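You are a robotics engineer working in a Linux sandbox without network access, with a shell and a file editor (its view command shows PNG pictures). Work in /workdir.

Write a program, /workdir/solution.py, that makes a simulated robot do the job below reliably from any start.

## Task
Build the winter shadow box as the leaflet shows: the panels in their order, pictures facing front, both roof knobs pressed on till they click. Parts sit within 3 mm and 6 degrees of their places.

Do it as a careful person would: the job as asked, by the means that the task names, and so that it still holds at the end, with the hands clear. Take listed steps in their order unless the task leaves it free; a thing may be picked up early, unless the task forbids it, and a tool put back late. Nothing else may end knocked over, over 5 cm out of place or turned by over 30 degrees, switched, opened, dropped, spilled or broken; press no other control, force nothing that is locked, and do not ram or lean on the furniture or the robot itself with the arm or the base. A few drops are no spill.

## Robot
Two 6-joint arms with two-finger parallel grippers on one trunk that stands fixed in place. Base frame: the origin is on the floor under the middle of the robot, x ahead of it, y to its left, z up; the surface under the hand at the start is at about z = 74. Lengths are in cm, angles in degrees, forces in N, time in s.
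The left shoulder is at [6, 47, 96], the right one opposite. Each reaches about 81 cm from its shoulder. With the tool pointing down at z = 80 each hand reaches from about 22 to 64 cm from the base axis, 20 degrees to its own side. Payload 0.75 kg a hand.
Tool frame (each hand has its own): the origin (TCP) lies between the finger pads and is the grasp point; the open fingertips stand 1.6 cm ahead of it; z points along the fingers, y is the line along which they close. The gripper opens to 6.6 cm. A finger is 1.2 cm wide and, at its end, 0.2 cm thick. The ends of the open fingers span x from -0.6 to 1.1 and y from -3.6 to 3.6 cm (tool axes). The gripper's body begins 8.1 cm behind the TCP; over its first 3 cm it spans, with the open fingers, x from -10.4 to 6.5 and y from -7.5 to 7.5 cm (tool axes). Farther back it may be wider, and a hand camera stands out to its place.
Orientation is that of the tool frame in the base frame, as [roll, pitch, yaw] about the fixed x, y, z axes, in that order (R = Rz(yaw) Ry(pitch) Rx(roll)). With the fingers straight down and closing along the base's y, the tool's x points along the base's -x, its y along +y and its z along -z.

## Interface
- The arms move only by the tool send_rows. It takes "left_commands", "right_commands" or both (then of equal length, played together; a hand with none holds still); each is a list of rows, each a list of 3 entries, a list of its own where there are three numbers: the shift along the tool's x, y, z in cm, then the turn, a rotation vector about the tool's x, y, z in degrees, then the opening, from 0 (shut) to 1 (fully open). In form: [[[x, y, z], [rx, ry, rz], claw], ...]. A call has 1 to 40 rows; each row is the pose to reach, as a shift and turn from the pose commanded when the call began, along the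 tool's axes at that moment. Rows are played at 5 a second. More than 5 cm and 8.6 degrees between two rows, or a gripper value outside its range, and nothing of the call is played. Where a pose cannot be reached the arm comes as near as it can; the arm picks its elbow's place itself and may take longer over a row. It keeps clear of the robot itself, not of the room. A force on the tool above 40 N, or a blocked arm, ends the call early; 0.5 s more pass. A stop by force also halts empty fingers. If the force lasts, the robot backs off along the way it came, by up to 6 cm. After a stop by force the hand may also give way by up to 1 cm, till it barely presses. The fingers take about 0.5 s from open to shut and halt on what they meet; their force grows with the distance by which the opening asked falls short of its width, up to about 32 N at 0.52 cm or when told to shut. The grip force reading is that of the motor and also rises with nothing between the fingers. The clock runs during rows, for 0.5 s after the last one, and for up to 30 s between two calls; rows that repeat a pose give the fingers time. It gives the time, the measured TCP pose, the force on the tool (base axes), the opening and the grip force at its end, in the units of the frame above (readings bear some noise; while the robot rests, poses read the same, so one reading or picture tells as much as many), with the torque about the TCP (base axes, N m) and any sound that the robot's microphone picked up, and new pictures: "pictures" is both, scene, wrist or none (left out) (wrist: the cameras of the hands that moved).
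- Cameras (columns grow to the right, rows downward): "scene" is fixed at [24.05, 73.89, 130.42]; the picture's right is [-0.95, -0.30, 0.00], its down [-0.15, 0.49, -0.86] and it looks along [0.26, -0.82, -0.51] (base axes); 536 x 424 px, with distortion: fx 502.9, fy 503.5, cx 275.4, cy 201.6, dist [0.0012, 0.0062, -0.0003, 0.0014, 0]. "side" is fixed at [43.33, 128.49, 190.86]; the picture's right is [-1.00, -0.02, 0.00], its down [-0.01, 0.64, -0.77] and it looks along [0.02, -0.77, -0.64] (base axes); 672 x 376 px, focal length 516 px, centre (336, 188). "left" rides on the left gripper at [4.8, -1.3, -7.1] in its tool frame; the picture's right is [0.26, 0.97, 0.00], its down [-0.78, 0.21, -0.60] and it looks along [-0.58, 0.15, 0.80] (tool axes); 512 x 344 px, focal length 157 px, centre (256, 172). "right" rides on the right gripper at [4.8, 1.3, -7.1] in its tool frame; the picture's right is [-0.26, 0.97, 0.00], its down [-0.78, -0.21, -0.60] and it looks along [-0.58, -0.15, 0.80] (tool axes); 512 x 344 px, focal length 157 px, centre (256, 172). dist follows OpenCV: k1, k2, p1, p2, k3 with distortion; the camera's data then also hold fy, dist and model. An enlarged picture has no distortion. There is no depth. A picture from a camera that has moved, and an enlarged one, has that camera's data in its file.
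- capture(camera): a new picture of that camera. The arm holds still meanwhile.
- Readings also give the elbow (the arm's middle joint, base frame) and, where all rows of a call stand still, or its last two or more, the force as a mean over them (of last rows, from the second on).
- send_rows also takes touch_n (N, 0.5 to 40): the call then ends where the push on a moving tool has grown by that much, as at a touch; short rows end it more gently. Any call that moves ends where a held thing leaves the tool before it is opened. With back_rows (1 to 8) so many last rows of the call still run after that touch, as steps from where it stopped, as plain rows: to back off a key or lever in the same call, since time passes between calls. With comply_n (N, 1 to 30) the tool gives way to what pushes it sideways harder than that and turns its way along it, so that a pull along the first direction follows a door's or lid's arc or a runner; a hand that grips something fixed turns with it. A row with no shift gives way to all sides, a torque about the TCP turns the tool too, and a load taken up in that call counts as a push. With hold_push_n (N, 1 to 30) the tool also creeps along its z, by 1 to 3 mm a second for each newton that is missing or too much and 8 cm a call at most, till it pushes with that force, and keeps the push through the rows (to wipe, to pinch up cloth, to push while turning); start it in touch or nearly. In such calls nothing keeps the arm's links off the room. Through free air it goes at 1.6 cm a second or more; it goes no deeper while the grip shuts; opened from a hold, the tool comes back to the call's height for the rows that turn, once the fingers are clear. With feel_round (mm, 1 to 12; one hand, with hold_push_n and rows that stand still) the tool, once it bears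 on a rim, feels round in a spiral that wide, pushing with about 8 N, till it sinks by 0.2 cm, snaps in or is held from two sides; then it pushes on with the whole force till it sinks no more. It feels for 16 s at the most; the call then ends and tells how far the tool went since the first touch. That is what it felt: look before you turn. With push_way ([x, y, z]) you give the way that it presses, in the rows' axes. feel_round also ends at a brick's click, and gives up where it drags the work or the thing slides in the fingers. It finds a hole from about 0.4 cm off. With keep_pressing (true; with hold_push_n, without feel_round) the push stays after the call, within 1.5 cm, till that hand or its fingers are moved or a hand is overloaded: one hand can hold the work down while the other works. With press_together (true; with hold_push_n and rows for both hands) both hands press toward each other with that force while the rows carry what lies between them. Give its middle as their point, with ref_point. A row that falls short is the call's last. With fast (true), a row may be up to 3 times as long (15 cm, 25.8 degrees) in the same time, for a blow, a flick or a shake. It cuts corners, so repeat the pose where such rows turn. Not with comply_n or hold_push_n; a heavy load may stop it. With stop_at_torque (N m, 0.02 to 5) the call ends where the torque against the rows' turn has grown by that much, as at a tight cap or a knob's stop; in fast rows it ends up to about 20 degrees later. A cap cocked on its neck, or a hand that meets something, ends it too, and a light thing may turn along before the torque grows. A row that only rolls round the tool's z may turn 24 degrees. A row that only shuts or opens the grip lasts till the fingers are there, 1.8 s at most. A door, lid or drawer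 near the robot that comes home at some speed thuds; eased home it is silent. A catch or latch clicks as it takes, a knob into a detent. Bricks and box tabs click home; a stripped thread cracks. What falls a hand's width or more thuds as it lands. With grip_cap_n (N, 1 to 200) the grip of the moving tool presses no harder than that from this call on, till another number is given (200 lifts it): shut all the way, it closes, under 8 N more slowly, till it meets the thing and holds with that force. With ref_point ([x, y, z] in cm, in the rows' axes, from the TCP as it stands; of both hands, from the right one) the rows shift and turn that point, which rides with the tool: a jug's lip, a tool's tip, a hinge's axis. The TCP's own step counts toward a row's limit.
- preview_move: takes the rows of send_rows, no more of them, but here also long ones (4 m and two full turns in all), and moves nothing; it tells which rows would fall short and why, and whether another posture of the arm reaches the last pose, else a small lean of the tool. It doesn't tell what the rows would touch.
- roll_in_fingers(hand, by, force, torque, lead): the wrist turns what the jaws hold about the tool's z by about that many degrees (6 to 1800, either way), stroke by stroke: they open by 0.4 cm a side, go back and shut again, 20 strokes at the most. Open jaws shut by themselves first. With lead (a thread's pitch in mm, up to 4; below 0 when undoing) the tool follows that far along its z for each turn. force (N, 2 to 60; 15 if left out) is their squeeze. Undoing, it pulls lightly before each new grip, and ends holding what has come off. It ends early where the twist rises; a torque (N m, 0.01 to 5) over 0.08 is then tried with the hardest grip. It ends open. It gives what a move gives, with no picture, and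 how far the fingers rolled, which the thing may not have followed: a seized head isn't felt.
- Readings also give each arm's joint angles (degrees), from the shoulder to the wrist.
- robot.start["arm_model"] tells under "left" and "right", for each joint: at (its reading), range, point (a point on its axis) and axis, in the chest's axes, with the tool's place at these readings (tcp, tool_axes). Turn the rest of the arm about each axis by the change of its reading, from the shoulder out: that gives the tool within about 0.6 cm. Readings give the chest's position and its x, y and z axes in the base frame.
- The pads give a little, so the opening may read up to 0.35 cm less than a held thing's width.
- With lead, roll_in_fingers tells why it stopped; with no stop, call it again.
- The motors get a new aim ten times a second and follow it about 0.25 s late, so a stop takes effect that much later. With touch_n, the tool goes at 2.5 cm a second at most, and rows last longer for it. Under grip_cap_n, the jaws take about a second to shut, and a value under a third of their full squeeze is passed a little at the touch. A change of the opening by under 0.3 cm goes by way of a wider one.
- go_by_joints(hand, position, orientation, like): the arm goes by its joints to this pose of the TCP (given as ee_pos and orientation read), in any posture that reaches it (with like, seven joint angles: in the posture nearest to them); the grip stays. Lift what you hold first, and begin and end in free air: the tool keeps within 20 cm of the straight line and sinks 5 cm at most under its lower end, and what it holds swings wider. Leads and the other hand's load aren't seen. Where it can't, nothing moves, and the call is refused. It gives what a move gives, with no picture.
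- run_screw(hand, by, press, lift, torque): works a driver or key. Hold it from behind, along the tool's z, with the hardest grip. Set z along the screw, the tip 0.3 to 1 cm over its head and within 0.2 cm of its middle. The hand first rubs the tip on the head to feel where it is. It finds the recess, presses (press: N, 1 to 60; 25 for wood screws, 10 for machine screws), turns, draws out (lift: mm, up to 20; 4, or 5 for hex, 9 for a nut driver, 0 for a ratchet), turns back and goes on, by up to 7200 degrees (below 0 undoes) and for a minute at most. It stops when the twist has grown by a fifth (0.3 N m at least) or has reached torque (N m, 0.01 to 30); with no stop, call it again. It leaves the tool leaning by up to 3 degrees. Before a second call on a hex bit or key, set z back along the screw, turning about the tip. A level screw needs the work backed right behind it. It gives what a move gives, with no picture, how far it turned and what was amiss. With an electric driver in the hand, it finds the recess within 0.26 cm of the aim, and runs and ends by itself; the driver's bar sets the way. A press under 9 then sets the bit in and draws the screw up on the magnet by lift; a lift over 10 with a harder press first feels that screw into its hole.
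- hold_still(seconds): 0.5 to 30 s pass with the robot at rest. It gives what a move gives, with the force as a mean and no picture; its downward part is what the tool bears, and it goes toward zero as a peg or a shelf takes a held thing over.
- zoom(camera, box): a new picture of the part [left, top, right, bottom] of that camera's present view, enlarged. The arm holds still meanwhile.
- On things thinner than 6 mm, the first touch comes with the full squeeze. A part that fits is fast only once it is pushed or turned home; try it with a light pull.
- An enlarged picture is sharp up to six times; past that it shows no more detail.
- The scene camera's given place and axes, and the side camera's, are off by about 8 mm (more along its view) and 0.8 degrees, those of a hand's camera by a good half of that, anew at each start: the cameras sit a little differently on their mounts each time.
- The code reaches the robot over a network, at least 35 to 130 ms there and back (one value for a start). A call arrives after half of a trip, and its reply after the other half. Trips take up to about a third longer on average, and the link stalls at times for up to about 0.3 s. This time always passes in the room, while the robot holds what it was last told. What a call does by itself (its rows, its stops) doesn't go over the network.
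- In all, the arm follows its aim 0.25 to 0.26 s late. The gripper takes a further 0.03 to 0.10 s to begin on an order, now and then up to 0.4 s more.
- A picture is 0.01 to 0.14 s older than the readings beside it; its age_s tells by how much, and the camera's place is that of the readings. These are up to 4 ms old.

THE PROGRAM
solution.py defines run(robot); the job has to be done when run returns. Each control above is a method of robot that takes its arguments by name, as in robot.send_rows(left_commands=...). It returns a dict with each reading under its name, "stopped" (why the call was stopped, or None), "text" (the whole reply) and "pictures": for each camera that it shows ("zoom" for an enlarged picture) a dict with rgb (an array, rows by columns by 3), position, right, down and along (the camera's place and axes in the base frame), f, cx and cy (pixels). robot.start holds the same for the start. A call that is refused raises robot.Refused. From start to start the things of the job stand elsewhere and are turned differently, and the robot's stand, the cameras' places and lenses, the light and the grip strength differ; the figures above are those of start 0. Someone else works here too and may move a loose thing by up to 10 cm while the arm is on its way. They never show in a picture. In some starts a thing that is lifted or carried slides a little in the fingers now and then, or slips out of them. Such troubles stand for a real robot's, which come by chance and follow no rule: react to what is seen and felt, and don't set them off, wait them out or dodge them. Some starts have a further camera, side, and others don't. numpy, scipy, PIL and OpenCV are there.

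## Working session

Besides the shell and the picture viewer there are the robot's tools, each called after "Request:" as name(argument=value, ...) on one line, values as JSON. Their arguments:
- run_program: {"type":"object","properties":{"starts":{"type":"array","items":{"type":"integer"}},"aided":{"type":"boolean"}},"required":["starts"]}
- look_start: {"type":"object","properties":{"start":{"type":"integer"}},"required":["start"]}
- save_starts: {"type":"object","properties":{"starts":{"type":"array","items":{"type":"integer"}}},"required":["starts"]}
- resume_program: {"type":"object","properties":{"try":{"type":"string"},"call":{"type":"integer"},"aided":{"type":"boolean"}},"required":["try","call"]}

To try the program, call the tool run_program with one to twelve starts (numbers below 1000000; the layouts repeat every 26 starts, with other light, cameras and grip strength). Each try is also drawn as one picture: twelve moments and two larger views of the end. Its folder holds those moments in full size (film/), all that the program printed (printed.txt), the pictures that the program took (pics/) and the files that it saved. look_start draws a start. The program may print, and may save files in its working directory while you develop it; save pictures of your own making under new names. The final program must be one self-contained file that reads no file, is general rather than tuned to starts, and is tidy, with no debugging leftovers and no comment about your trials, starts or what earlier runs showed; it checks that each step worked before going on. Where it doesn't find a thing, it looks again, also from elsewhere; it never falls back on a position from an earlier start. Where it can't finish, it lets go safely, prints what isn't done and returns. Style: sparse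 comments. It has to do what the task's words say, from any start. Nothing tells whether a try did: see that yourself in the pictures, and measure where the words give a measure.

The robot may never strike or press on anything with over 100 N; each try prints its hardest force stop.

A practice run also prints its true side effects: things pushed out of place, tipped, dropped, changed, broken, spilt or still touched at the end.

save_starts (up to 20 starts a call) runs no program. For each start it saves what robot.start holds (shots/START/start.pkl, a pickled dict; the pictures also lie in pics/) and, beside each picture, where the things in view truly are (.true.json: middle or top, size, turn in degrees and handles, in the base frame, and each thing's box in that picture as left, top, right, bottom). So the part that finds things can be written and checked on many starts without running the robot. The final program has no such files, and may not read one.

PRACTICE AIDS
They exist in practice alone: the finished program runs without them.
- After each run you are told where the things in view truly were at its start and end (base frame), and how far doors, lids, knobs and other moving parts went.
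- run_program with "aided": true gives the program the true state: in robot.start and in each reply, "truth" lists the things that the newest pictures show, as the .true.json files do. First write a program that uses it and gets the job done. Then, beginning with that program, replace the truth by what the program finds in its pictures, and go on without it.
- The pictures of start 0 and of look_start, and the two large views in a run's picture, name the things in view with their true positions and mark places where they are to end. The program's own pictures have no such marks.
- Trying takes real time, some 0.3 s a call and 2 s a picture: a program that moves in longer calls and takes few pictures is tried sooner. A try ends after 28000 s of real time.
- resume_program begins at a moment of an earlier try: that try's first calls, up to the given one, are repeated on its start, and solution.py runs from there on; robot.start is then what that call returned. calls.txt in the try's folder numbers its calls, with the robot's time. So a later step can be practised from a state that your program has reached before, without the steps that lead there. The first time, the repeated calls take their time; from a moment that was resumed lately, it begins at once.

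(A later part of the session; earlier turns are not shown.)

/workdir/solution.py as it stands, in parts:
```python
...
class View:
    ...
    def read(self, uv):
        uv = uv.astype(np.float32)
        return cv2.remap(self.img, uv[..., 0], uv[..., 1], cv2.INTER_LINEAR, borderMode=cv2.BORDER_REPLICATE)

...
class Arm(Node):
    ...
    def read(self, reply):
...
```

```bash
cd /workdir && cat src/e_find.py | sed -n 1,157p
```

```text
# ---------------------------------------------------------------- finding things

# Camera places, and the points of the table seen from there, for the left arm; the right arm's are mirrored.
OUTLOOKS = [((36, 22, 122), (50, 22)), ((36, 18, 121), (54, 0)), ((36, 22, 122), (36, 12)), ((36, 22, 122), (66, 22)),
            ((44, 42, 116), (58, 38)), ((44, 42, 116), (38, 38)), ((30, 14, 117), (26, 8)), ((34, 34, 117), (28, 32)),
            ((35, 6, 112), (62, 0)), ((35, 6, 112), (40, 0))]
IN_SLOT = spread((0.12, 0.04, 0.02), (2.5, 0.1, 0.3))


class Finder(Bench):

    def __init__(self, robot):
        super().__init__(robot)
        self.votes, self.counts = np.zeros((len(SLOTS), len(PANELS))), np.zeros(len(SLOTS))

    def candidates(self, view, thing, yaws, level, part):
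        """The places on the ground at which a thing, with that part of it in view, best fits a picture's edges."""
        back, pitch = inv(view.camera.world()), 0.3 * 2 ** level
        solids = np.concatenate([p for n, p in self.belief.blocks(view).items() if thing not in n.chain()])
        pixels = np.moveaxis(np.mgrid[2:view.size[0]:4, 2:view.size[1]:4], 0, -1)
        clear = np.pad(~hidden(200 * view.rays(pixels.reshape(-1, 2)), solids).reshape(pixels.shape[:2]), 1)
        spots = np.moveaxis(np.mgrid[18:73 if thing is self.frame else 80:pitch, -70:60:pitch, 0:1], 0, -1).reshape(-1, 3)
        spots[:, 2] = self.ground(spots) if thing is not self.board else self.table.T[2, 3] + MAT_TOP
        P = apply(back, spots)
        near = (P[:, 2] > 5) & view.inside(view.project(P), 200 if thing is self.board else 0)
        spots, found = spots[near], []
        cells = np.floor(spots[:, :2] / 15) @ (100, 1)
        for group in (spots[cells == c] for c in np.unique(cells)):
            mid = group.mean(0)
            for yaw in yaws:
                T = back @ pose(mid, rot(Z, yaw))
                S = outline(thing.shape, T, view, 2 ** level + 1, 300)
                S = thinned(chosen(S, S["kind"] != LINE), 60 * (level + 1))
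                if not thing.shape.convex:
                    S = chosen(S, ~hidden(S["pts"], planes_in(T, thing.shape.solids, -0.04)))
                uv = view.project(S["pts"] + ((group - mid) @ back[:3, :3].T)[:, None])
                shown = clear[tuple(np.moveaxis(np.clip(uv // 4 + 1, 0, np.subtract(clear.shape, 1)).astype(int), -1, 0))]
                score = (view.rough_score(uv, S["normal"], S["paint"], level) * shown).sum(1) / (shown.sum(1) + 0.2 * shown.shape[1] + 1)
                score[shown.sum(1) < part * shown.shape[1]] = 0
                found += [(score[i], *group[i, :2], yaw) for i in np.argsort(-score)[:25] if score[i] > 0.02]
        best = []
        for score, x, y, yaw in sorted(found, reverse=True):
            if len(best) < 6 and all(math.hypot(x - u, y - v) > 3 * pitch or abs(wrap(yaw - w)) > 20 for u, v, w in best):
                best.append((x, y, yaw))
                note("    cand", thing.name, round(score, 3), np.array(best[-1]))
        return best

    def locate(self, view, thing):
        """Search a picture for a thing; tells whether it is there."""
        yaws, level, part, need, merit = {self.board: (range(-120, -59, 3), 3, 0.3, 0.55, 80), self.frame: (range(0, 360, 8), 2, 0.75, 0.65, 80),
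                                          self.roof: (range(0, 180, 5), 1, 0.75, 0.68, 20)}.get(thing, ([0], 0, 0.8, 0.62, 2.5))

        def suppose(x, y, yaw):
            if thing is self.board:
                self.belief.put(thing, pose((x, y, MAT_TOP), rot(Z, yaw)), spread((2, 2, 0), (0, 0, 2.5)), self.table)
            else:
                self.lay(thing, x, y, yaw, 0.3 * 2 ** level + 0.2, 4 * (len(yaws) > 1))

        before, fits = thing.known and (*thing.world()[:2, 3], yaw_of(thing.world())), []
        for place in self.candidates(view, thing, yaws, level, part) + [before] * (thing is self.board and thing.known):
            suppose(*place)
            fit = self.belief.fit(view, [thing])
            note("    fit", thing.name, np.array(place), fit and (fit["count"], fit["share"], round(fit["merit"], 1)))
            if fit and fit["merit"] > merit and fit["share"][0] > need:
                # The fitted place by the unchanged camera, lest the arm be blamed for a rough guess.
                delta = fit["root"] @ fit["z"]
                T = view.camera.world() @ inv(view.camera.world(delta)) @ thing.world(delta)
                fits.append((fit["merit"], (*T[:2, 3], yaw_of(T))))
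        if fits and thing is self.frame:
            # The walls look alike from both ends; the picture must tell on which the rings lie.
            x, y, yaw = max(fits)[1]
            other = (*apply(pose((x, y, 0), rot(Z, yaw)), (0, 2 * PEGS[0][1], 0))[:2], yaw + 180)
            suppose(*other)
            fits = [max(fits), ((self.belief.fit(view, [thing]) or {"merit": 0})["merit"], other)]
            note("    ends", fits)
            fits *= int(abs(fits[0][0] - fits[1][0]) > 20)
        if fits:
            suppose(*max(fits)[1])
            self.belief.match(view, [thing])
            self.sought.remove(thing)
            note("found", thing.name, truly(self, thing))
        elif before:
            suppose(*before)
        else:
            thing.known = False
        return bool(fits)

    def sort_panels(self, view):
        """Tell by their colours which panel stands in which slot."""
        rim = np.array([(x, 0, z) for x in np.linspace(-5.7, 5.7, 20) for z in np.linspace(2, 9.3, 13) if abs(x) > 5.5 or z > 9])
        for panel, slot in zip(self.panels, SLOTS):
            self.belief.put(panel, pose((*slot, 0)), IN_SLOT, self.board)
        for i, panel in enumerate(self.panels):
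            colours = self.belief.colours(view, apply(panel.world(), rim), panel)
            self.votes[i] += [likeness(colours, PAINTS.index(name)).sum() for name in PANELS]
            self.counts[i] += len(colours)
        shares = self.votes / np.maximum(self.counts, 1)[:, None]
        slots, names = optimize.linear_sum_assignment(shares, maximize=True)
        note("slots", self.counts, names, shares[slots, names], np.sort(shares, 1)[:, -2])
        if self.counts.min() >= 25 and shares[slots, names].min() > 0.25:
            for i, j in zip(slots, names):
                self.belief.put(self.panels[j], pose((*SLOTS[i], 0)), IN_SLOT, self.board)
                self.sought.remove(self.panels[j])

    def scan(self, view):
        """Search a picture for all that is sought."""
        if self.board in self.sought and not self.locate(view, self.board):
            return
        self.study(view)
        self.sought += [n for n in self.missed if n in self.lights + self.knobs + [self.roof] and n.parent is self.table]
        if set(self.panels) <= set(self.sought):
            self.sort_panels(view)
        for thing in list(self.sought):
            if thing not in self.panels + [self.board] and (thing is not self.roof or self.frame not in self.sought):
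                self.locate(view, thing)

    def find(self, *things):
        """Look from one place after another until the things are found."""
        self.sought += [n for n in things if n not in self.sought]
        outlooks = [(arm, np.multiply(eye, (1, arm.side, 1)), np.array([x, y * arm.side, self.table.T[2, 3]]))
                    for eye, (x, y) in OUTLOOKS for arm in self.arms if not arm.held]
        if things[0].known:
            last = things[0].world()[:3, 3]
            outlooks += [(arm, np.array([min(last[0], 44), last[1] + 9 * arm.side, 112]), last) for arm in self.arms if not arm.held]
            outlooks.sort(key=lambda o: np.linalg.norm((o[2] - last) * (1, 0.4, 0)) - 0.05 * o[0].side * last[1])
        for arm, eye, at in outlooks + outlooks[:6]:
            try:
                if abs(eye[1]) < 15 or arm.side * self.other(arm).T[1, 3] > -15:
                    self.aside(self.other(arm))
                arm.grip = 1.0
                self.travel(arm, self.viewpoint(at, eye, -X))
            except Trouble:
                continue
            self.scan(self.view(arm))
            if not set(things) & set(self.sought):
                return
        raise Trouble("the %s is not to be found" % next(n.name for n in things if n in self.sought))

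    def survey(self):
        """Find everything, then look again from lower down to learn how the arms truly stand."""
        for arm in self.arms:
            self.calibrate(arm)
        try:
            self.find(*self.things)
        except Trouble:
            if {self.board, self.frame, *self.panels} & set(self.sought):
                raise
        for arm in self.arms:
            self.aside(self.other(arm))
            y = np.clip(self.board.T[1, 3], -6, 6)
            for at, eye, up in (((52, y + 14 * arm.side, 77), (34, 26 * arm.side, 108), -X), ((52, y + 8 * arm.side, 77), (40, 30 * arm.side, 106), Z)):
                with contextlib.suppress(Trouble):
                    self.travel(arm, self.viewpoint(at, eye, up))
                    self.look(arm)
```

```bash
cd /workdir && python3 - <<'EOF'
import ast,builtins,re,collections
s=open('solution.py').read(); t=ast.parse(s)
words=collections.Counter(re.findall(r'[A-Za-z_]\w*',s))
defs=[n.name for n in ast.walk(t) if isinstance(n,(ast.FunctionDef,ast.ClassDef))]+[a.asname or a.name for n in ast.walk(t) if isinstance(n,(ast.Import,ast.ImportFrom)) for a in n.names]
defs+=[x.id for n in t.body if isinstance(n,ast.Assign) for x in ast.walk(n) if isinstance(x,ast.Name) and isinstance(x.ctx,ast.Store)]
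print('unused',[d for d in set(defs) if words[d]<2])
for f in ast.walk(t):
    if isinstance(f,ast.FunctionDef):
        st={x.id for x in ast.walk(f) if isinstance(x,ast.Name) and isinstance(x.ctx,ast.Store)}|{a.arg for a in f.args.args}
        ld={x.id for x in ast.walk(f) if isinstance(x,ast.Name) and isinstance(x.ctx,ast.Load)}
        u=st-ld-{'_','self'}
        if u: print(f.name,u)
stores={x.id for x in ast.walk(t) if isinstance(x,ast.Name) and isinstance(x.ctx,ast.Store)}|{a.arg for x in ast.walk(t) if isinstance(x,ast.arguments) for a in x.args+x.kwonlyargs+[y for y in (x.vararg,x.kwarg) if y]}|set(defs)|{h.name for h in ast.walk(t) if isinstance(h,ast.ExceptHandler)}
print('undefined',{x.id for x in ast.walk(t) if isinstance(x,ast.Name)}-stores-set(dir(builtins)))
EOF
grep -c "truth" solution.py
```

```text
unused []
undefined set()
0
```

```bash
cd /workdir && cp solution.py bak/final_031.py && cp -r src bak/src_031
```

```text
(no output)
```

Request:
run_program(starts=[400,401,402,403,404,405,406,407,408,409,410,411])

```text
start 400: the program ran to its end; ended at 919 s after 489 calls; force stops 0; side effects: none; picture: runs/031_start400/film.png
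truly, at the start (base frame, cm): grooved frame middle [57.1, -2.2, 81.3], turned -91.0 degrees; arch panel middle [60.0, 15.0, 79.6], turned -91.0 degrees; snowman panel middle [66.0, -19.5, 79.6], turned -91.0 degrees; fir panel middle [45.8, 15.2, 79.6], turned -91.0 degrees; cottage panel middle [52.2, -19.3, 79.6], turned -91.0 degrees; tower panel middle [66.8, 14.8, 79.6], turned -91.0 degrees; mountain panel middle [59.2, -19.4, 79.6], turned -91.0 degrees; sky panel middle [52.6, 15.1, 79.6], turned -91.0 degrees; roof board middle [50.7, -41.4, 75.7], turned -5.0 degrees; battery tea light middle [43.3, 2.4, 76.4], turned -99.0 degrees; battery tea light middle [62.4, 26.5, 76.4], turned -147.0 degrees; roof knob middle [44.6, -21.0, 75.6], turned 89.0 degrees; roof knob middle [44.7, -31.0, 75.6], turned -125.0 degrees; slotted kit board middle [55.5, -2.2, 75.1], turned -91.0 degrees
truly, at the end (base frame, cm): grooved frame middle [30.1, -0.6, 80.7], turned -91.0 degrees; arch panel middle [22.1, -0.5, 80.8], turned -91.0 degrees; snowman panel middle [23.9, -0.6, 80.8], turned -91.0 degrees; fir panel middle [25.7, -0.6, 80.8], turned -91.0 degrees; cottage panel middle [27.5, -0.5, 80.8], turned -91.0 degrees; tower panel middle [29.3, -0.6, 80.8], turned -91.0 degrees; mountain panel middle [31.1, -0.6, 80.8], turned -91.0 degrees; sky panel middle [32.9, -0.6, 80.8], turned -91.0 degrees; roof board middle [27.5, -0.6, 87.0], turned -91.0 degrees; battery tea light middle [36.6, -4.7, 77.6], turned 155.0 degrees; battery tea light middle [36.6, 3.2, 77.6], turned 77.0 degrees; roof knob middle [27.6, 6.5, 87.4], turned -17.0 degrees; roof knob middle [27.4, -7.7, 87.4], turned 114.0 degrees
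The shadow box is built.

start 401: the program ran to its end; ended at 983 s after 523 calls; force stops 0; side effects: none; picture: runs/031_start401/film.png
truly, at the start (base frame, cm): grooved frame middle [61.9, -7.2, 81.3], turned -84.0 degrees; arch panel middle [59.7, 10.2, 79.6], turned -90.0 degrees; snowman panel middle [66.3, -24.2, 79.6], turned -90.0 degrees; fir panel middle [45.5, 10.2, 79.6], turned -90.0 degrees; cottage panel middle [52.5, -24.2, 79.6], turned -90.0 degrees; tower panel middle [66.5, 10.2, 79.6], turned -90.0 degrees; mountain panel middle [59.5, -24.2, 79.6], turned -90.0 degrees; sky panel middle [52.3, 10.2, 79.6], turned -90.0 degrees; roof board middle [68.7, -45.4, 75.7], turned 85.0 degrees; battery tea light middle [41.2, -4.5, 76.4], turned -89.0 degrees; battery tea light middle [30.0, 4.7, 75.8], turned -38.0 degrees; roof knob middle [44.9, -27.1, 75.6], turned 86.0 degrees; roof knob middle [45.0, -34.0, 75.6], turned 90.0 degrees; slotted kit board middle [55.5, -7.0, 75.1], turned -90.0 degrees
truly, at the end (base frame, cm): grooved frame middle [30.4, 0.4, 80.7], turned -91.0 degrees; arch panel middle [22.4, 0.7, 80.8], turned -91.0 degrees; snowman panel middle [24.2, 0.6, 80.8], turned -91.0 degrees; fir panel middle [26.0, 0.6, 80.8], turned -91.0 degrees; cottage panel middle [27.8, 0.4, 80.8], turned -91.0 degrees; tower panel middle [29.6, 0.4, 80.8], turned -91.0 degrees; mountain panel middle [31.4, 0.4, 80.8], turned -91.0 degrees; sky panel middle [33.3, 0.3, 80.8], turned -91.0 degrees; roof board middle [27.7, 0.4, 87.0], turned 89.0 degrees; battery tea light middle [37.0, 4.4, 77.6], turned 14.0 degrees; battery tea light middle [36.9, -3.7, 77.6], turned -146.0 degrees; roof knob middle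 [27.7, -6.6, 87.4], turned -49.0 degrees; roof knob middle [27.9, 7.6, 87.4], turned -64.0 degrees
The shadow box is built.

start 402: the program ran to its end; ended at 897 s after 472 calls; force stops 0; side effects: none; picture: runs/031_start402/film.png
truly, at the start (base frame, cm): grooved frame middle [57.1, -7.1, 81.3], turned -91.0 degrees; arch panel middle [60.0, 10.1, 79.6], turned -91.0 degrees; snowman panel middle [66.1, -24.4, 79.6], turned -91.0 degrees; fir panel middle [45.8, 10.3, 79.6], turned -91.0 degrees; cottage panel middle [52.3, -24.2, 79.6], turned -91.0 degrees; tower panel middle [66.8, 10.0, 79.6], turned -91.0 degrees; mountain panel middle [59.3, -24.3, 79.6], turned -91.0 degrees; sky panel middle [52.6, 10.2, 79.6], turned -91.0 degrees; roof board middle [63.0, -46.8, 75.7], turned 53.0 degrees; battery tea light middle [48.4, 30.8, 76.4], turned -174.0 degrees; battery tea light middle [67.7, 25.2, 76.4], turned 166.0 degrees; roof knob middle [45.0, -27.2, 75.6], turned -169.0 degrees; roof knob middle [44.6, -33.9, 75.6], turned 89.0 degrees; slotted kit board middle [55.5, -7.0, 75.1], turned -91.0 degrees
truly, at the end (base frame, cm): grooved frame middle [29.9, -0.4, 80.7], turned -90.0 degrees; arch panel middle [21.9, -0.3, 80.8], turned -90.0 degrees; snowman panel middle [23.7, -0.5, 80.8], turned -90.0 degrees; fir panel middle [25.5, -0.3, 80.8], turned -90.0 degrees; cottage panel middle [27.3, -0.5, 80.8], turned -90.0 degrees; tower panel middle [29.1, -0.5, 80.8], turned -90.0 degrees; mountain panel middle [30.9, -0.5, 80.8], turned -90.0 degrees; sky panel middle [32.7, -0.4, 80.8], turned -90.0 degrees; roof board middle [27.3, -0.5, 87.0], turned 90.0 degrees; battery tea light middle [36.4,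 3.5, 77.6], turned 157.0 degrees; battery tea light middle [36.4, -4.4, 77.6], turned 75.0 degrees; roof knob middle [27.3, -7.5, 87.4], turned 69.0 degrees; roof knob middle [27.3, 6.7, 87.4], turned -64.0 degrees
The shadow box is built.

start 403: the program ran to its end; ended at 951 s after 508 calls; force stops 0; side effects: none; picture: runs/031_start403/film.png
truly, at the start (base frame, cm): grooved frame middle [57.1, -2.0, 81.3], turned -90.0 degrees; arch panel middle [59.7, 15.2, 79.6], turned -90.0 degrees; snowman panel middle [66.3, -19.2, 79.6], turned -90.0 degrees; fir panel middle [45.5, 15.2, 79.6], turned -90.0 degrees; cottage panel middle [52.5, -19.2, 79.6], turned -90.0 degrees; tower panel middle [66.5, 15.2, 79.6], turned -90.0 degrees; mountain panel middle [59.5, -19.2, 79.6], turned -90.0 degrees; sky panel middle [52.3, 15.2, 79.6], turned -90.0 degrees; roof board middle [64.9, -42.0, 75.7], turned 170.0 degrees; battery tea light middle [37.7, 8.7, 75.8], turned -40.0 degrees; battery tea light middle [42.2, 33.7, 76.4], turned -99.0 degrees; roof knob middle [45.0, -21.0, 75.6], turned 90.0 degrees; roof knob middle [44.0, -31.0, 75.6], turned 178.0 degrees; slotted kit board middle [55.5, -2.0, 75.1], turned -90.0 degrees
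truly, at the end (base frame, cm): grooved frame middle [30.0, -0.1, 80.7], turned -89.0 degrees; arch panel middle [22.1, -0.2, 80.8], turned -89.0 degrees; snowman panel middle [23.8, -0.3, 80.8], turned -89.0 degrees; fir panel middle [25.7, -0.1, 80.8], turned -89.0 degrees; cottage panel middle [27.5, -0.1, 80.8], turned -89.0 degrees; tower panel middle [29.3, -0.1, 80.8], turned -89.0 degrees; mountain panel middle [31.0, 0.0, 80.8], turned -89.0 degrees; sky panel middle [32.8, 0.0, 80.8], turned -89.0 degrees; roof board middle [27.5, -0.2, 87.0], turned -89.0 degrees; battery tea light middle [36.6, -4.0, 77.6], turned -145.0 degrees; battery tea light middle [36.5, 3.9, 77.6], turned -114.0 degrees; roof knob middle [27.6, -7.2, 87.4], turned -30.0 degrees; roof knob middle [27.3, 7.0, 87.4], turned 74.0 degrees
The shadow box is built.

start 404: the program ran to its end; ended at 1046 s after 577 calls; force stops 0; side effects: none; picture: runs/031_start404/film.png
truly, at the start (base frame, cm): grooved frame middle [57.1, -12.0, 81.3], turned -90.0 degrees; arch panel middle [59.7, 5.2, 79.6], turned -90.0 degrees; snowman panel middle [66.3, -29.2, 79.6], turned -90.0 degrees; fir panel middle [45.5, 5.2, 79.6], turned -90.0 degrees; cottage panel middle [52.5, -29.2, 79.6], turned -90.0 degrees; tower panel middle [66.5, 5.2, 79.6], turned -90.0 degrees; mountain panel middle [59.5, -29.2, 79.6], turned -90.0 degrees; sky panel middle [52.3, 5.2, 79.6], turned -90.0 degrees; roof board middle [63.1, -48.0, 75.7], turned -79.0 degrees; battery tea light middle [42.3, 19.1, 76.4], turned -165.0 degrees; battery tea light middle [53.4, 33.3, 75.8], turned 52.0 degrees; roof knob middle [45.0, -31.0, 75.6], turned 90.0 degrees; roof knob middle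 [45.0, -39.0, 75.6], turned 90.0 degrees; slotted kit board middle [55.5, -12.0, 75.1], turned -90.0 degrees
truly, at the end (base frame, cm): grooved frame middle [29.7, -0.7, 80.7], turned -90.0 degrees; arch panel middle [21.8, -0.5, 80.8], turned -91.0 degrees; snowman panel middle [23.6, -0.6, 80.8], turned -90.0 degrees; fir panel middle [25.4, -0.6, 80.8], turned -90.0 degrees; cottage panel middle [27.2, -0.7, 80.8], turned -90.0 degrees; tower panel middle [28.9, -0.6, 80.8], turned -91.0 degrees; mountain panel middle [30.7, -0.7, 80.8], turned -90.0 degrees; sky panel middle [32.6, -0.8, 80.8], turned -90.0 degrees; roof board middle [27.1, -0.6, 87.0], turned 90.0 degrees; battery tea light middle [36.2, 3.2, 77.6], turned 14.0 degrees; battery tea light middle [36.2, -4.6, 77.6], turned 127.0 degrees; roof knob middle [27.2, 6.5, 87.4], turned -39.0 degrees; roof knob middle [27.1, -7.7, 87.4], turned -40.0 degrees
The shadow box is built.

start 405: the program ran to its end; ended at 913 s after 494 calls; force stops 0; side effects: none; picture: runs/031_start405/film.png
truly, at the start (base frame, cm): grooved frame middle [44.0, -11.1, 81.1], turned -81.0 degrees; arch panel middle [64.7, 10.2, 79.6], turned -90.0 degrees; snowman panel middle [71.3, -24.2, 79.6], turned -90.0 degrees; fir panel middle [50.5, 10.2, 79.6], turned -90.0 degrees; cottage panel middle [57.5, -24.2, 79.6], turned -90.0 degrees; tower panel middle [71.5, 10.2, 79.6], turned -90.0 degrees; mountain panel middle [64.5, -24.2, 79.6], turned -90.0 degrees; sky panel middle [57.3, 10.2, 79.6], turned -90.0 degrees; roof board middle [58.3, -44.8, 75.7], turned 16.0 degrees; battery tea light middle [51.9, 20.6, 76.4], turned 19.0 degrees; battery tea light middle [63.2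, 37.2, 75.8], turned -76.0 degrees; roof knob middle [50.4, -27.8, 75.6], turned -107.0 degrees; roof knob middle [49.9, -32.4, 75.6], turned 135.0 degrees; slotted kit board middle [60.5, -7.0, 75.1], turned -90.0 degrees
truly, at the end (base frame, cm): grooved frame middle [31.5, -0.1, 80.7], turned -90.0 degrees; arch panel middle [23.5, 0.0, 80.8], turned -90.0 degrees; snowman panel middle [25.3, -0.2, 80.8], turned -90.0 degrees; fir panel middle [27.1, -0.1, 80.8], turned -90.0 degrees; cottage panel middle [28.9, -0.1, 80.8], turned -90.0 degrees; tower panel middle [30.7, -0.2, 80.8], turned -90.0 degrees; mountain panel middle [32.6, -0.2, 80.8], turned -90.0 degrees; sky panel middle [34.4, -0.2, 80.8], turned -90.0 degrees; roof board middle [29.0, -0.2, 87.0], turned 90.0 degrees; battery tea light middle [38.0, 3.8, 77.6], turned -55.0 degrees; battery tea light middle [38.0, -4.2, 77.6], turned -135.0 degrees; roof knob middle [28.9, 7.0, 87.4], turned 147.0 degrees; roof knob middle [28.9, -7.2, 87.4], turned 16.0 degrees
The shadow box is built.

start 406: the program ran to its end; ended at 939 s after 493 calls; force stops 0; side effects: none; picture: runs/031_start406/film.png
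truly, at the start (base frame, cm): grooved frame middle [45.3, -11.4, 81.1], turned 99.0 degrees; arch panel middle [64.7, 10.2, 79.6], turned -90.0 degrees; snowman panel middle [71.3, -24.2, 79.6], turned -90.0 degrees; fir panel middle [50.5, 10.2, 79.6], turned -90.0 degrees; cottage panel middle [57.5, -24.2, 79.6], turned -90.0 degrees; tower panel middle [71.5, 10.2, 79.6], turned -90.0 degrees; mountain panel middle [64.5, -24.2, 79.6], turned -90.0 degrees; sky panel middle [57.3, 10.2, 79.6], turned -90.0 degrees; roof board middle [64.8, -44.8, 75.7], turned -80.0 degrees; battery tea light middle [55.2, 34.0, 75.8], turned 120.0 degrees; battery tea light middle [47.9, 32.6, 76.2], turned -122.0 degrees; roof knob middle [50.0, -26.0, 75.6], turned 90.0 degrees; roof knob middle [50.0, -34.0, 75.6], turned 90.0 degrees; slotted kit board middle [60.5, -7.0, 75.1], turned -90.0 degrees
truly, at the end (base frame, cm): grooved frame middle [30.9, 0.1, 80.7], turned -89.0 degrees; arch panel middle [22.9, -0.1, 80.8], turned -89.0 degrees; snowman panel middle [24.7, 0.1, 80.8], turned -89.0 degrees; fir panel middle [26.5, 0.1, 80.8], turned -89.0 degrees; cottage panel middle [28.3, 0.1, 80.8], turned -89.0 degrees; tower panel middle [30.1, 0.0, 80.8], turned -89.0 degrees; mountain panel middle [31.9, 0.2, 80.8], turned -89.0 degrees; sky panel middle [33.7, 0.1, 80.8], turned -89.0 degrees; roof board middle [28.4, 0.0, 87.0], turned 91.0 degrees; battery tea light middle [37.5, -3.8, 77.6], turned -41.0 degrees; battery tea light middle [37.3, 4.2, 77.6], turned 30.0 degrees; roof knob middle [28.4, -7.0, 87.4], turned -30.0 degrees; roof knob middle [28.2, 7.2, 87.4], turned -64.0 degrees
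The shadow box is built.

start 407: the program ran to its end; ended at 906 s after 466 calls; force stops 0; side effects: none; picture: runs/031_start407/film.png
truly, at the start (base frame, cm): grooved frame middle [49.3, -7.7, 81.3], turned -94.0 degrees; arch panel middle [58.7, 10.5, 79.6], turned -89.0 degrees; snowman panel middle [65.8, -23.8, 79.6], turned -89.0 degrees; fir panel middle [44.5, 10.3, 79.6], turned -89.0 degrees; cottage panel middle [52.0, -24.0, 79.6], turned -89.0 degrees; tower panel middle [65.4, 10.6, 79.6], turned -89.0 degrees; mountain panel middle [59.0, -23.9, 79.6], turned -89.0 degrees; sky panel middle [51.3, 10.4, 79.6], turned -89.0 degrees; roof board middle [60.2, -43.0, 75.7], turned -103.0 degrees; battery tea light middle [43.0, 32.6, 76.2], turned 81.0 degrees; battery tea light middle [52.5, 29.8, 76.4], turned -116.0 degrees; roof knob middle [44.5, -25.9, 75.6], turned 91.0 degrees; roof knob middle [46.2, -34.8, 75.6], turned -151.0 degrees; slotted kit board middle [54.7, -6.8, 75.1], turned -89.0 degrees
truly, at the end (base frame, cm): grooved frame middle [29.5, -0.4, 80.7], turned -91.0 degrees; arch panel middle [21.5, -0.3, 80.8], turned -91.0 degrees; snowman panel middle [23.3, -0.2, 80.8], turned -91.0 degrees; fir panel middle [25.1, -0.3, 80.8], turned -91.0 degrees; cottage panel middle [26.9, -0.3, 80.8], turned -91.0 degrees; tower panel middle [28.7, -0.4, 80.8], turned -91.0 degrees; mountain panel middle [30.5, -0.5, 80.8], turned -91.0 degrees; sky panel middle [32.3, -0.5, 80.8], turned -91.0 degrees; roof board middle [26.9, -0.4, 87.0], turned 89.0 degrees; battery tea light middle [36.1, 3.4, 77.6], turned 37.0 degrees; battery tea light middle [36.0, -4.5, 77.6], turned 123.0 degrees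; roof knob middle [26.8, -7.5, 87.4], turned -30.0 degrees; roof knob middle [27.0, 6.7, 87.4], turned 65.0 degrees
The shadow box is built.

start 408: the program ran to its end; ended at 1022 s after 499 calls; force stops 0; side effects: none; picture: runs/031_start408/film.png
truly, at the start (base frame, cm): grooved frame middle [37.2, -6.1, 81.1], turned 82.0 degrees; arch panel middle [59.7, 15.2, 79.6], turned -90.0 degrees; snowman panel middle [66.3, -19.2, 79.6], turned -90.0 degrees; fir panel middle [45.5, 15.2, 79.6], turned -90.0 degrees; cottage panel middle [52.5, -19.2, 79.6], turned -90.0 degrees; tower panel middle [66.5, 15.2, 79.6], turned -90.0 degrees; mountain panel middle [59.5, -19.2, 79.6], turned -90.0 degrees; sky panel middle [52.3, 15.2, 79.6], turned -90.0 degrees; roof board middle [70.8, -34.9, 75.7], turned 169.0 degrees; battery tea light middle [58.9, 30.4, 76.4], turned 16.0 degrees; battery tea light middle [50.4, 37.8, 76.2], turned 138.0 degrees; roof knob middle [45.0, -21.0, 75.6], turned 90.0 degrees; roof knob middle [45.0, -29.0, 75.6], turned 90.0 degrees; slotted kit board middle [55.5, -2.0, 75.1], turned -90.0 degrees
truly, at the end (base frame, cm): grooved frame middle [30.0, 0.1, 80.7], turned -89.0 degrees; arch panel middle [22.0, 0.1, 80.8], turned -89.0 degrees; snowman panel middle [23.8, 0.1, 80.8], turned -89.0 degrees; fir panel middle [25.6, 0.1, 80.8], turned -89.0 degrees; cottage panel middle [27.5, 0.0, 80.8], turned -89.0 degrees; tower panel middle [29.2, 0.2, 80.8], turned -89.0 degrees; mountain panel middle [31.0, 0.1, 80.8], turned -89.0 degrees; sky panel middle [32.9, 0.1, 80.8], turned -89.0 degrees; roof board middle [27.3, 0.1, 87.0], turned -89.0 degrees; battery tea light middle [36.6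, -3.8, 77.6], turned -88.0 degrees; battery tea light middle [36.4, 4.2, 77.6], turned 93.0 degrees; roof knob middle [27.5, -7.0, 87.4], turned -29.0 degrees; roof knob middle [27.3, 7.2, 87.4], turned -15.0 degrees
The shadow box is built.

start 409: the program ran to its end; ended at 962 s after 503 calls; force stops 0; side effects: none; picture: runs/031_start409/film.png
truly, at the start (base frame, cm): grooved frame middle [38.8, -4.6, 81.1], turned -71.0 degrees; arch panel middle [59.7, 15.2, 79.6], turned -90.0 degrees; snowman panel middle [66.3, -19.2, 79.6], turned -90.0 degrees; fir panel middle [45.5, 15.2, 79.6], turned -90.0 degrees; cottage panel middle [52.5, -19.2, 79.6], turned -90.0 degrees; tower panel middle [66.5, 15.2, 79.6], turned -90.0 degrees; mountain panel middle [59.5, -19.2, 79.6], turned -90.0 degrees; sky panel middle [52.3, 15.2, 79.6], turned -90.0 degrees; roof board middle [70.3, -37.3, 75.7], turned -3.0 degrees; battery tea light middle [39.2, 13.4, 76.2], turned -145.0 degrees; battery tea light middle [37.6, 26.6, 75.8], turned 57.0 degrees; roof knob middle [44.2, -20.0, 75.6], turned 39.0 degrees; roof knob middle [45.0, -29.0, 75.6], turned 90.0 degrees; slotted kit board middle [55.5, -2.0, 75.1], turned -90.0 degrees
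truly, at the end (base frame, cm): grooved frame middle [30.2, 1.0, 80.7], turned -90.0 degrees; arch panel middle [22.2, 1.0, 80.8], turned -90.0 degrees; snowman panel middle [24.0, 1.0, 80.8], turned -90.0 degrees; fir panel middle [25.8, 1.0, 80.8], turned -90.0 degrees; cottage panel middle [27.6, 1.0, 80.8], turned -89.0 degrees; tower panel middle [29.4, 1.1, 80.8], turned -90.0 degrees; mountain panel middle [31.2, 1.1, 80.8], turned -90.0 degrees; sky panel middle [33.0, 1.0, 80.8], turned -90.0 degrees; roof board middle [27.6, 0.9, 87.0], turned 91.0 degrees; battery tea light middle [36.8, -2.9, 77.6], turned 107.0 degrees; battery tea light middle [36.6, 5.1, 77.6], turned 44.0 degrees; roof knob middle [27.6, 8.1, 87.4], turned -82.0 degrees; roof knob middle [27.7, -6.1, 87.4], turned -30.0 degrees
The shadow box is built.

start 410: the program ran to its end; ended at 949 s after 515 calls; force stops 0; side effects: none; picture: runs/031_start410/film.png
truly, at the start (base frame, cm): grooved frame middle [57.1, -2.0, 81.3], turned -90.0 degrees; arch panel middle [59.7, 15.2, 79.6], turned -90.0 degrees; snowman panel middle [66.3, -19.2, 79.6], turned -90.0 degrees; fir panel middle [45.5, 15.2, 79.6], turned -90.0 degrees; cottage panel middle [52.5, -19.2, 79.6], turned -90.0 degrees; tower panel middle [66.5, 15.2, 79.6], turned -90.0 degrees; mountain panel middle [59.5, -19.2, 79.6], turned -90.0 degrees; sky panel middle [52.3, 15.2, 79.6], turned -90.0 degrees; roof board middle [63.2, -40.3, 75.7], turned 115.0 degrees; battery tea light middle [37.1, 12.8, 75.8], turned 172.0 degrees; battery tea light middle [45.6, 37.5, 76.3], turned 174.0 degrees; roof knob middle [45.0, -21.0, 75.6], turned 90.0 degrees; roof knob middle [45.0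, -29.0, 75.6], turned 90.0 degrees; slotted kit board middle [55.5, -2.0, 75.1], turned -90.0 degrees
truly, at the end (base frame, cm): grooved frame middle [29.7, 0.0, 80.7], turned -90.0 degrees; arch panel middle [21.7, 0.1, 80.8], turned -90.0 degrees; snowman panel middle [23.5, 0.0, 80.8], turned -90.0 degrees; fir panel middle [25.3, 0.1, 80.8], turned -90.0 degrees; cottage panel middle [27.1, 0.1, 80.8], turned -90.0 degrees; tower panel middle [28.9, 0.0, 80.8], turned -90.0 degrees; mountain panel middle [30.7, 0.0, 80.8], turned -90.0 degrees; sky panel middle [32.5, 0.0, 80.8], turned -90.0 degrees; roof board middle [27.1, 0.0, 87.0], turned -90.0 degrees; battery tea light middle [36.2, -4.1, 77.6], turned 68.0 degrees; battery tea light middle [36.2, 3.9, 77.6], turned 129.0 degrees; roof knob middle [27.1, -7.1, 87.4], turned -30.0 degrees; roof knob middle [27.1, 7.1, 87.4], turned -15.0 degrees
The shadow box is built.

start 411: the program ran to its end; ended at 987 s after 525 calls; force stops 1, the hardest at 40 N; side effects: none; picture: runs/031_start411/film.png
truly, at the start (base frame, cm): grooved frame middle [57.1, -2.0, 81.3], turned -90.0 degrees; arch panel middle [59.7, 15.2, 79.6], turned -90.0 degrees; snowman panel middle [66.3, -19.2, 79.6], turned -90.0 degrees; fir panel middle [45.5, 15.2, 79.6], turned -90.0 degrees; cottage panel middle [52.5, -19.2, 79.6], turned -90.0 degrees; tower panel middle [66.5, 15.2, 79.6], turned -90.0 degrees; mountain panel middle [59.5, -19.2, 79.6], turned -90.0 degrees; sky panel middle [52.3, 15.2, 79.6], turned -90.0 degrees; roof board middle [58.6, -38.2, 75.7], turned -103.0 degrees; battery tea light middle [35.5, -2.9, 75.8], turned 141.0 degrees; battery tea light middle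 [34.7, 5.3, 75.8], turned 14.0 degrees; roof knob middle [45.0, -21.0, 75.6], turned 90.0 degrees; roof knob middle [45.0, -29.0, 75.6], turned 90.0 degrees; slotted kit board middle [55.5, -2.0, 75.1], turned -90.0 degrees
truly, at the end (base frame, cm): grooved frame middle [30.0, -0.3, 80.7], turned -89.0 degrees; arch panel middle [22.1, -0.4, 80.8], turned -89.0 degrees; snowman panel middle [23.8, -0.3, 80.8], turned -89.0 degrees; fir panel middle [25.6, -0.3, 80.8], turned -89.0 degrees; cottage panel middle [27.4, -0.4, 80.8], turned -89.0 degrees; tower panel middle [29.2, -0.4, 80.8], turned -90.0 degrees; mountain panel middle [31.1, -0.3, 80.8], turned -89.0 degrees; sky panel middle [32.9, -0.3, 80.8], turned -89.0 degrees; roof board middle [27.4, -0.4, 87.0], turned -90.0 degrees; battery tea light middle [36.5, 3.8, 77.6], turned -113.0 degrees; battery tea light middle [36.6, -4.2, 77.6], turned -90.0 degrees; roof knob middle [27.5, -7.4, 87.4], turned -29.0 degrees; roof knob middle [27.3, 6.8, 87.4], turned -14.0 degrees
The shadow box is built.
```

```bash
cd /workdir && cmp solution.py bak/final_031.py && echo same && wc -l solution.py && ls runs | tail -14 && ls runs/031_start411 && cat runs/031_start411/printed.txt | tail -20 && echo ---- && cat runs/031_start404/printed.txt | tail -20; for d in runs/031_*; do echo $d $(wc -l < $d/calls.txt); done
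```

```text
same
2081 solution.py
030_start345
030_start346
031_start400
031_start401
031_start402
031_start403
031_start404
031_start405
031_start406
031_start407
031_start408
031_start409
031_start410
031_start411
calls.txt
film
film.png
pics
printed.txt
solution.py
The shadow box is built.
----
The shadow box is built.
runs/031_start400 489
runs/031_start401 523
runs/031_start402 472
runs/031_start403 508
runs/031_start404 577
runs/031_start405 494
runs/031_start406 493
runs/031_start407 466
runs/031_start408 499
runs/031_start409 503
runs/031_start410 515
runs/031_start411 525
```

```bash
cd /workdir && grep -n -i "stop\|force" runs/031_start411/calls.txt | head -20; echo; head -5 runs/031_start411/calls.txt; echo; grep -n -i "left the\|slip\|leaves\|thud" runs/031_*/calls.txt | head -20
```

```text
1 4.1 s send_rows
2 5.3 s send_rows
3 6.5 s send_rows
4 6.6 s zoom
5 8.6 s send_rows
```

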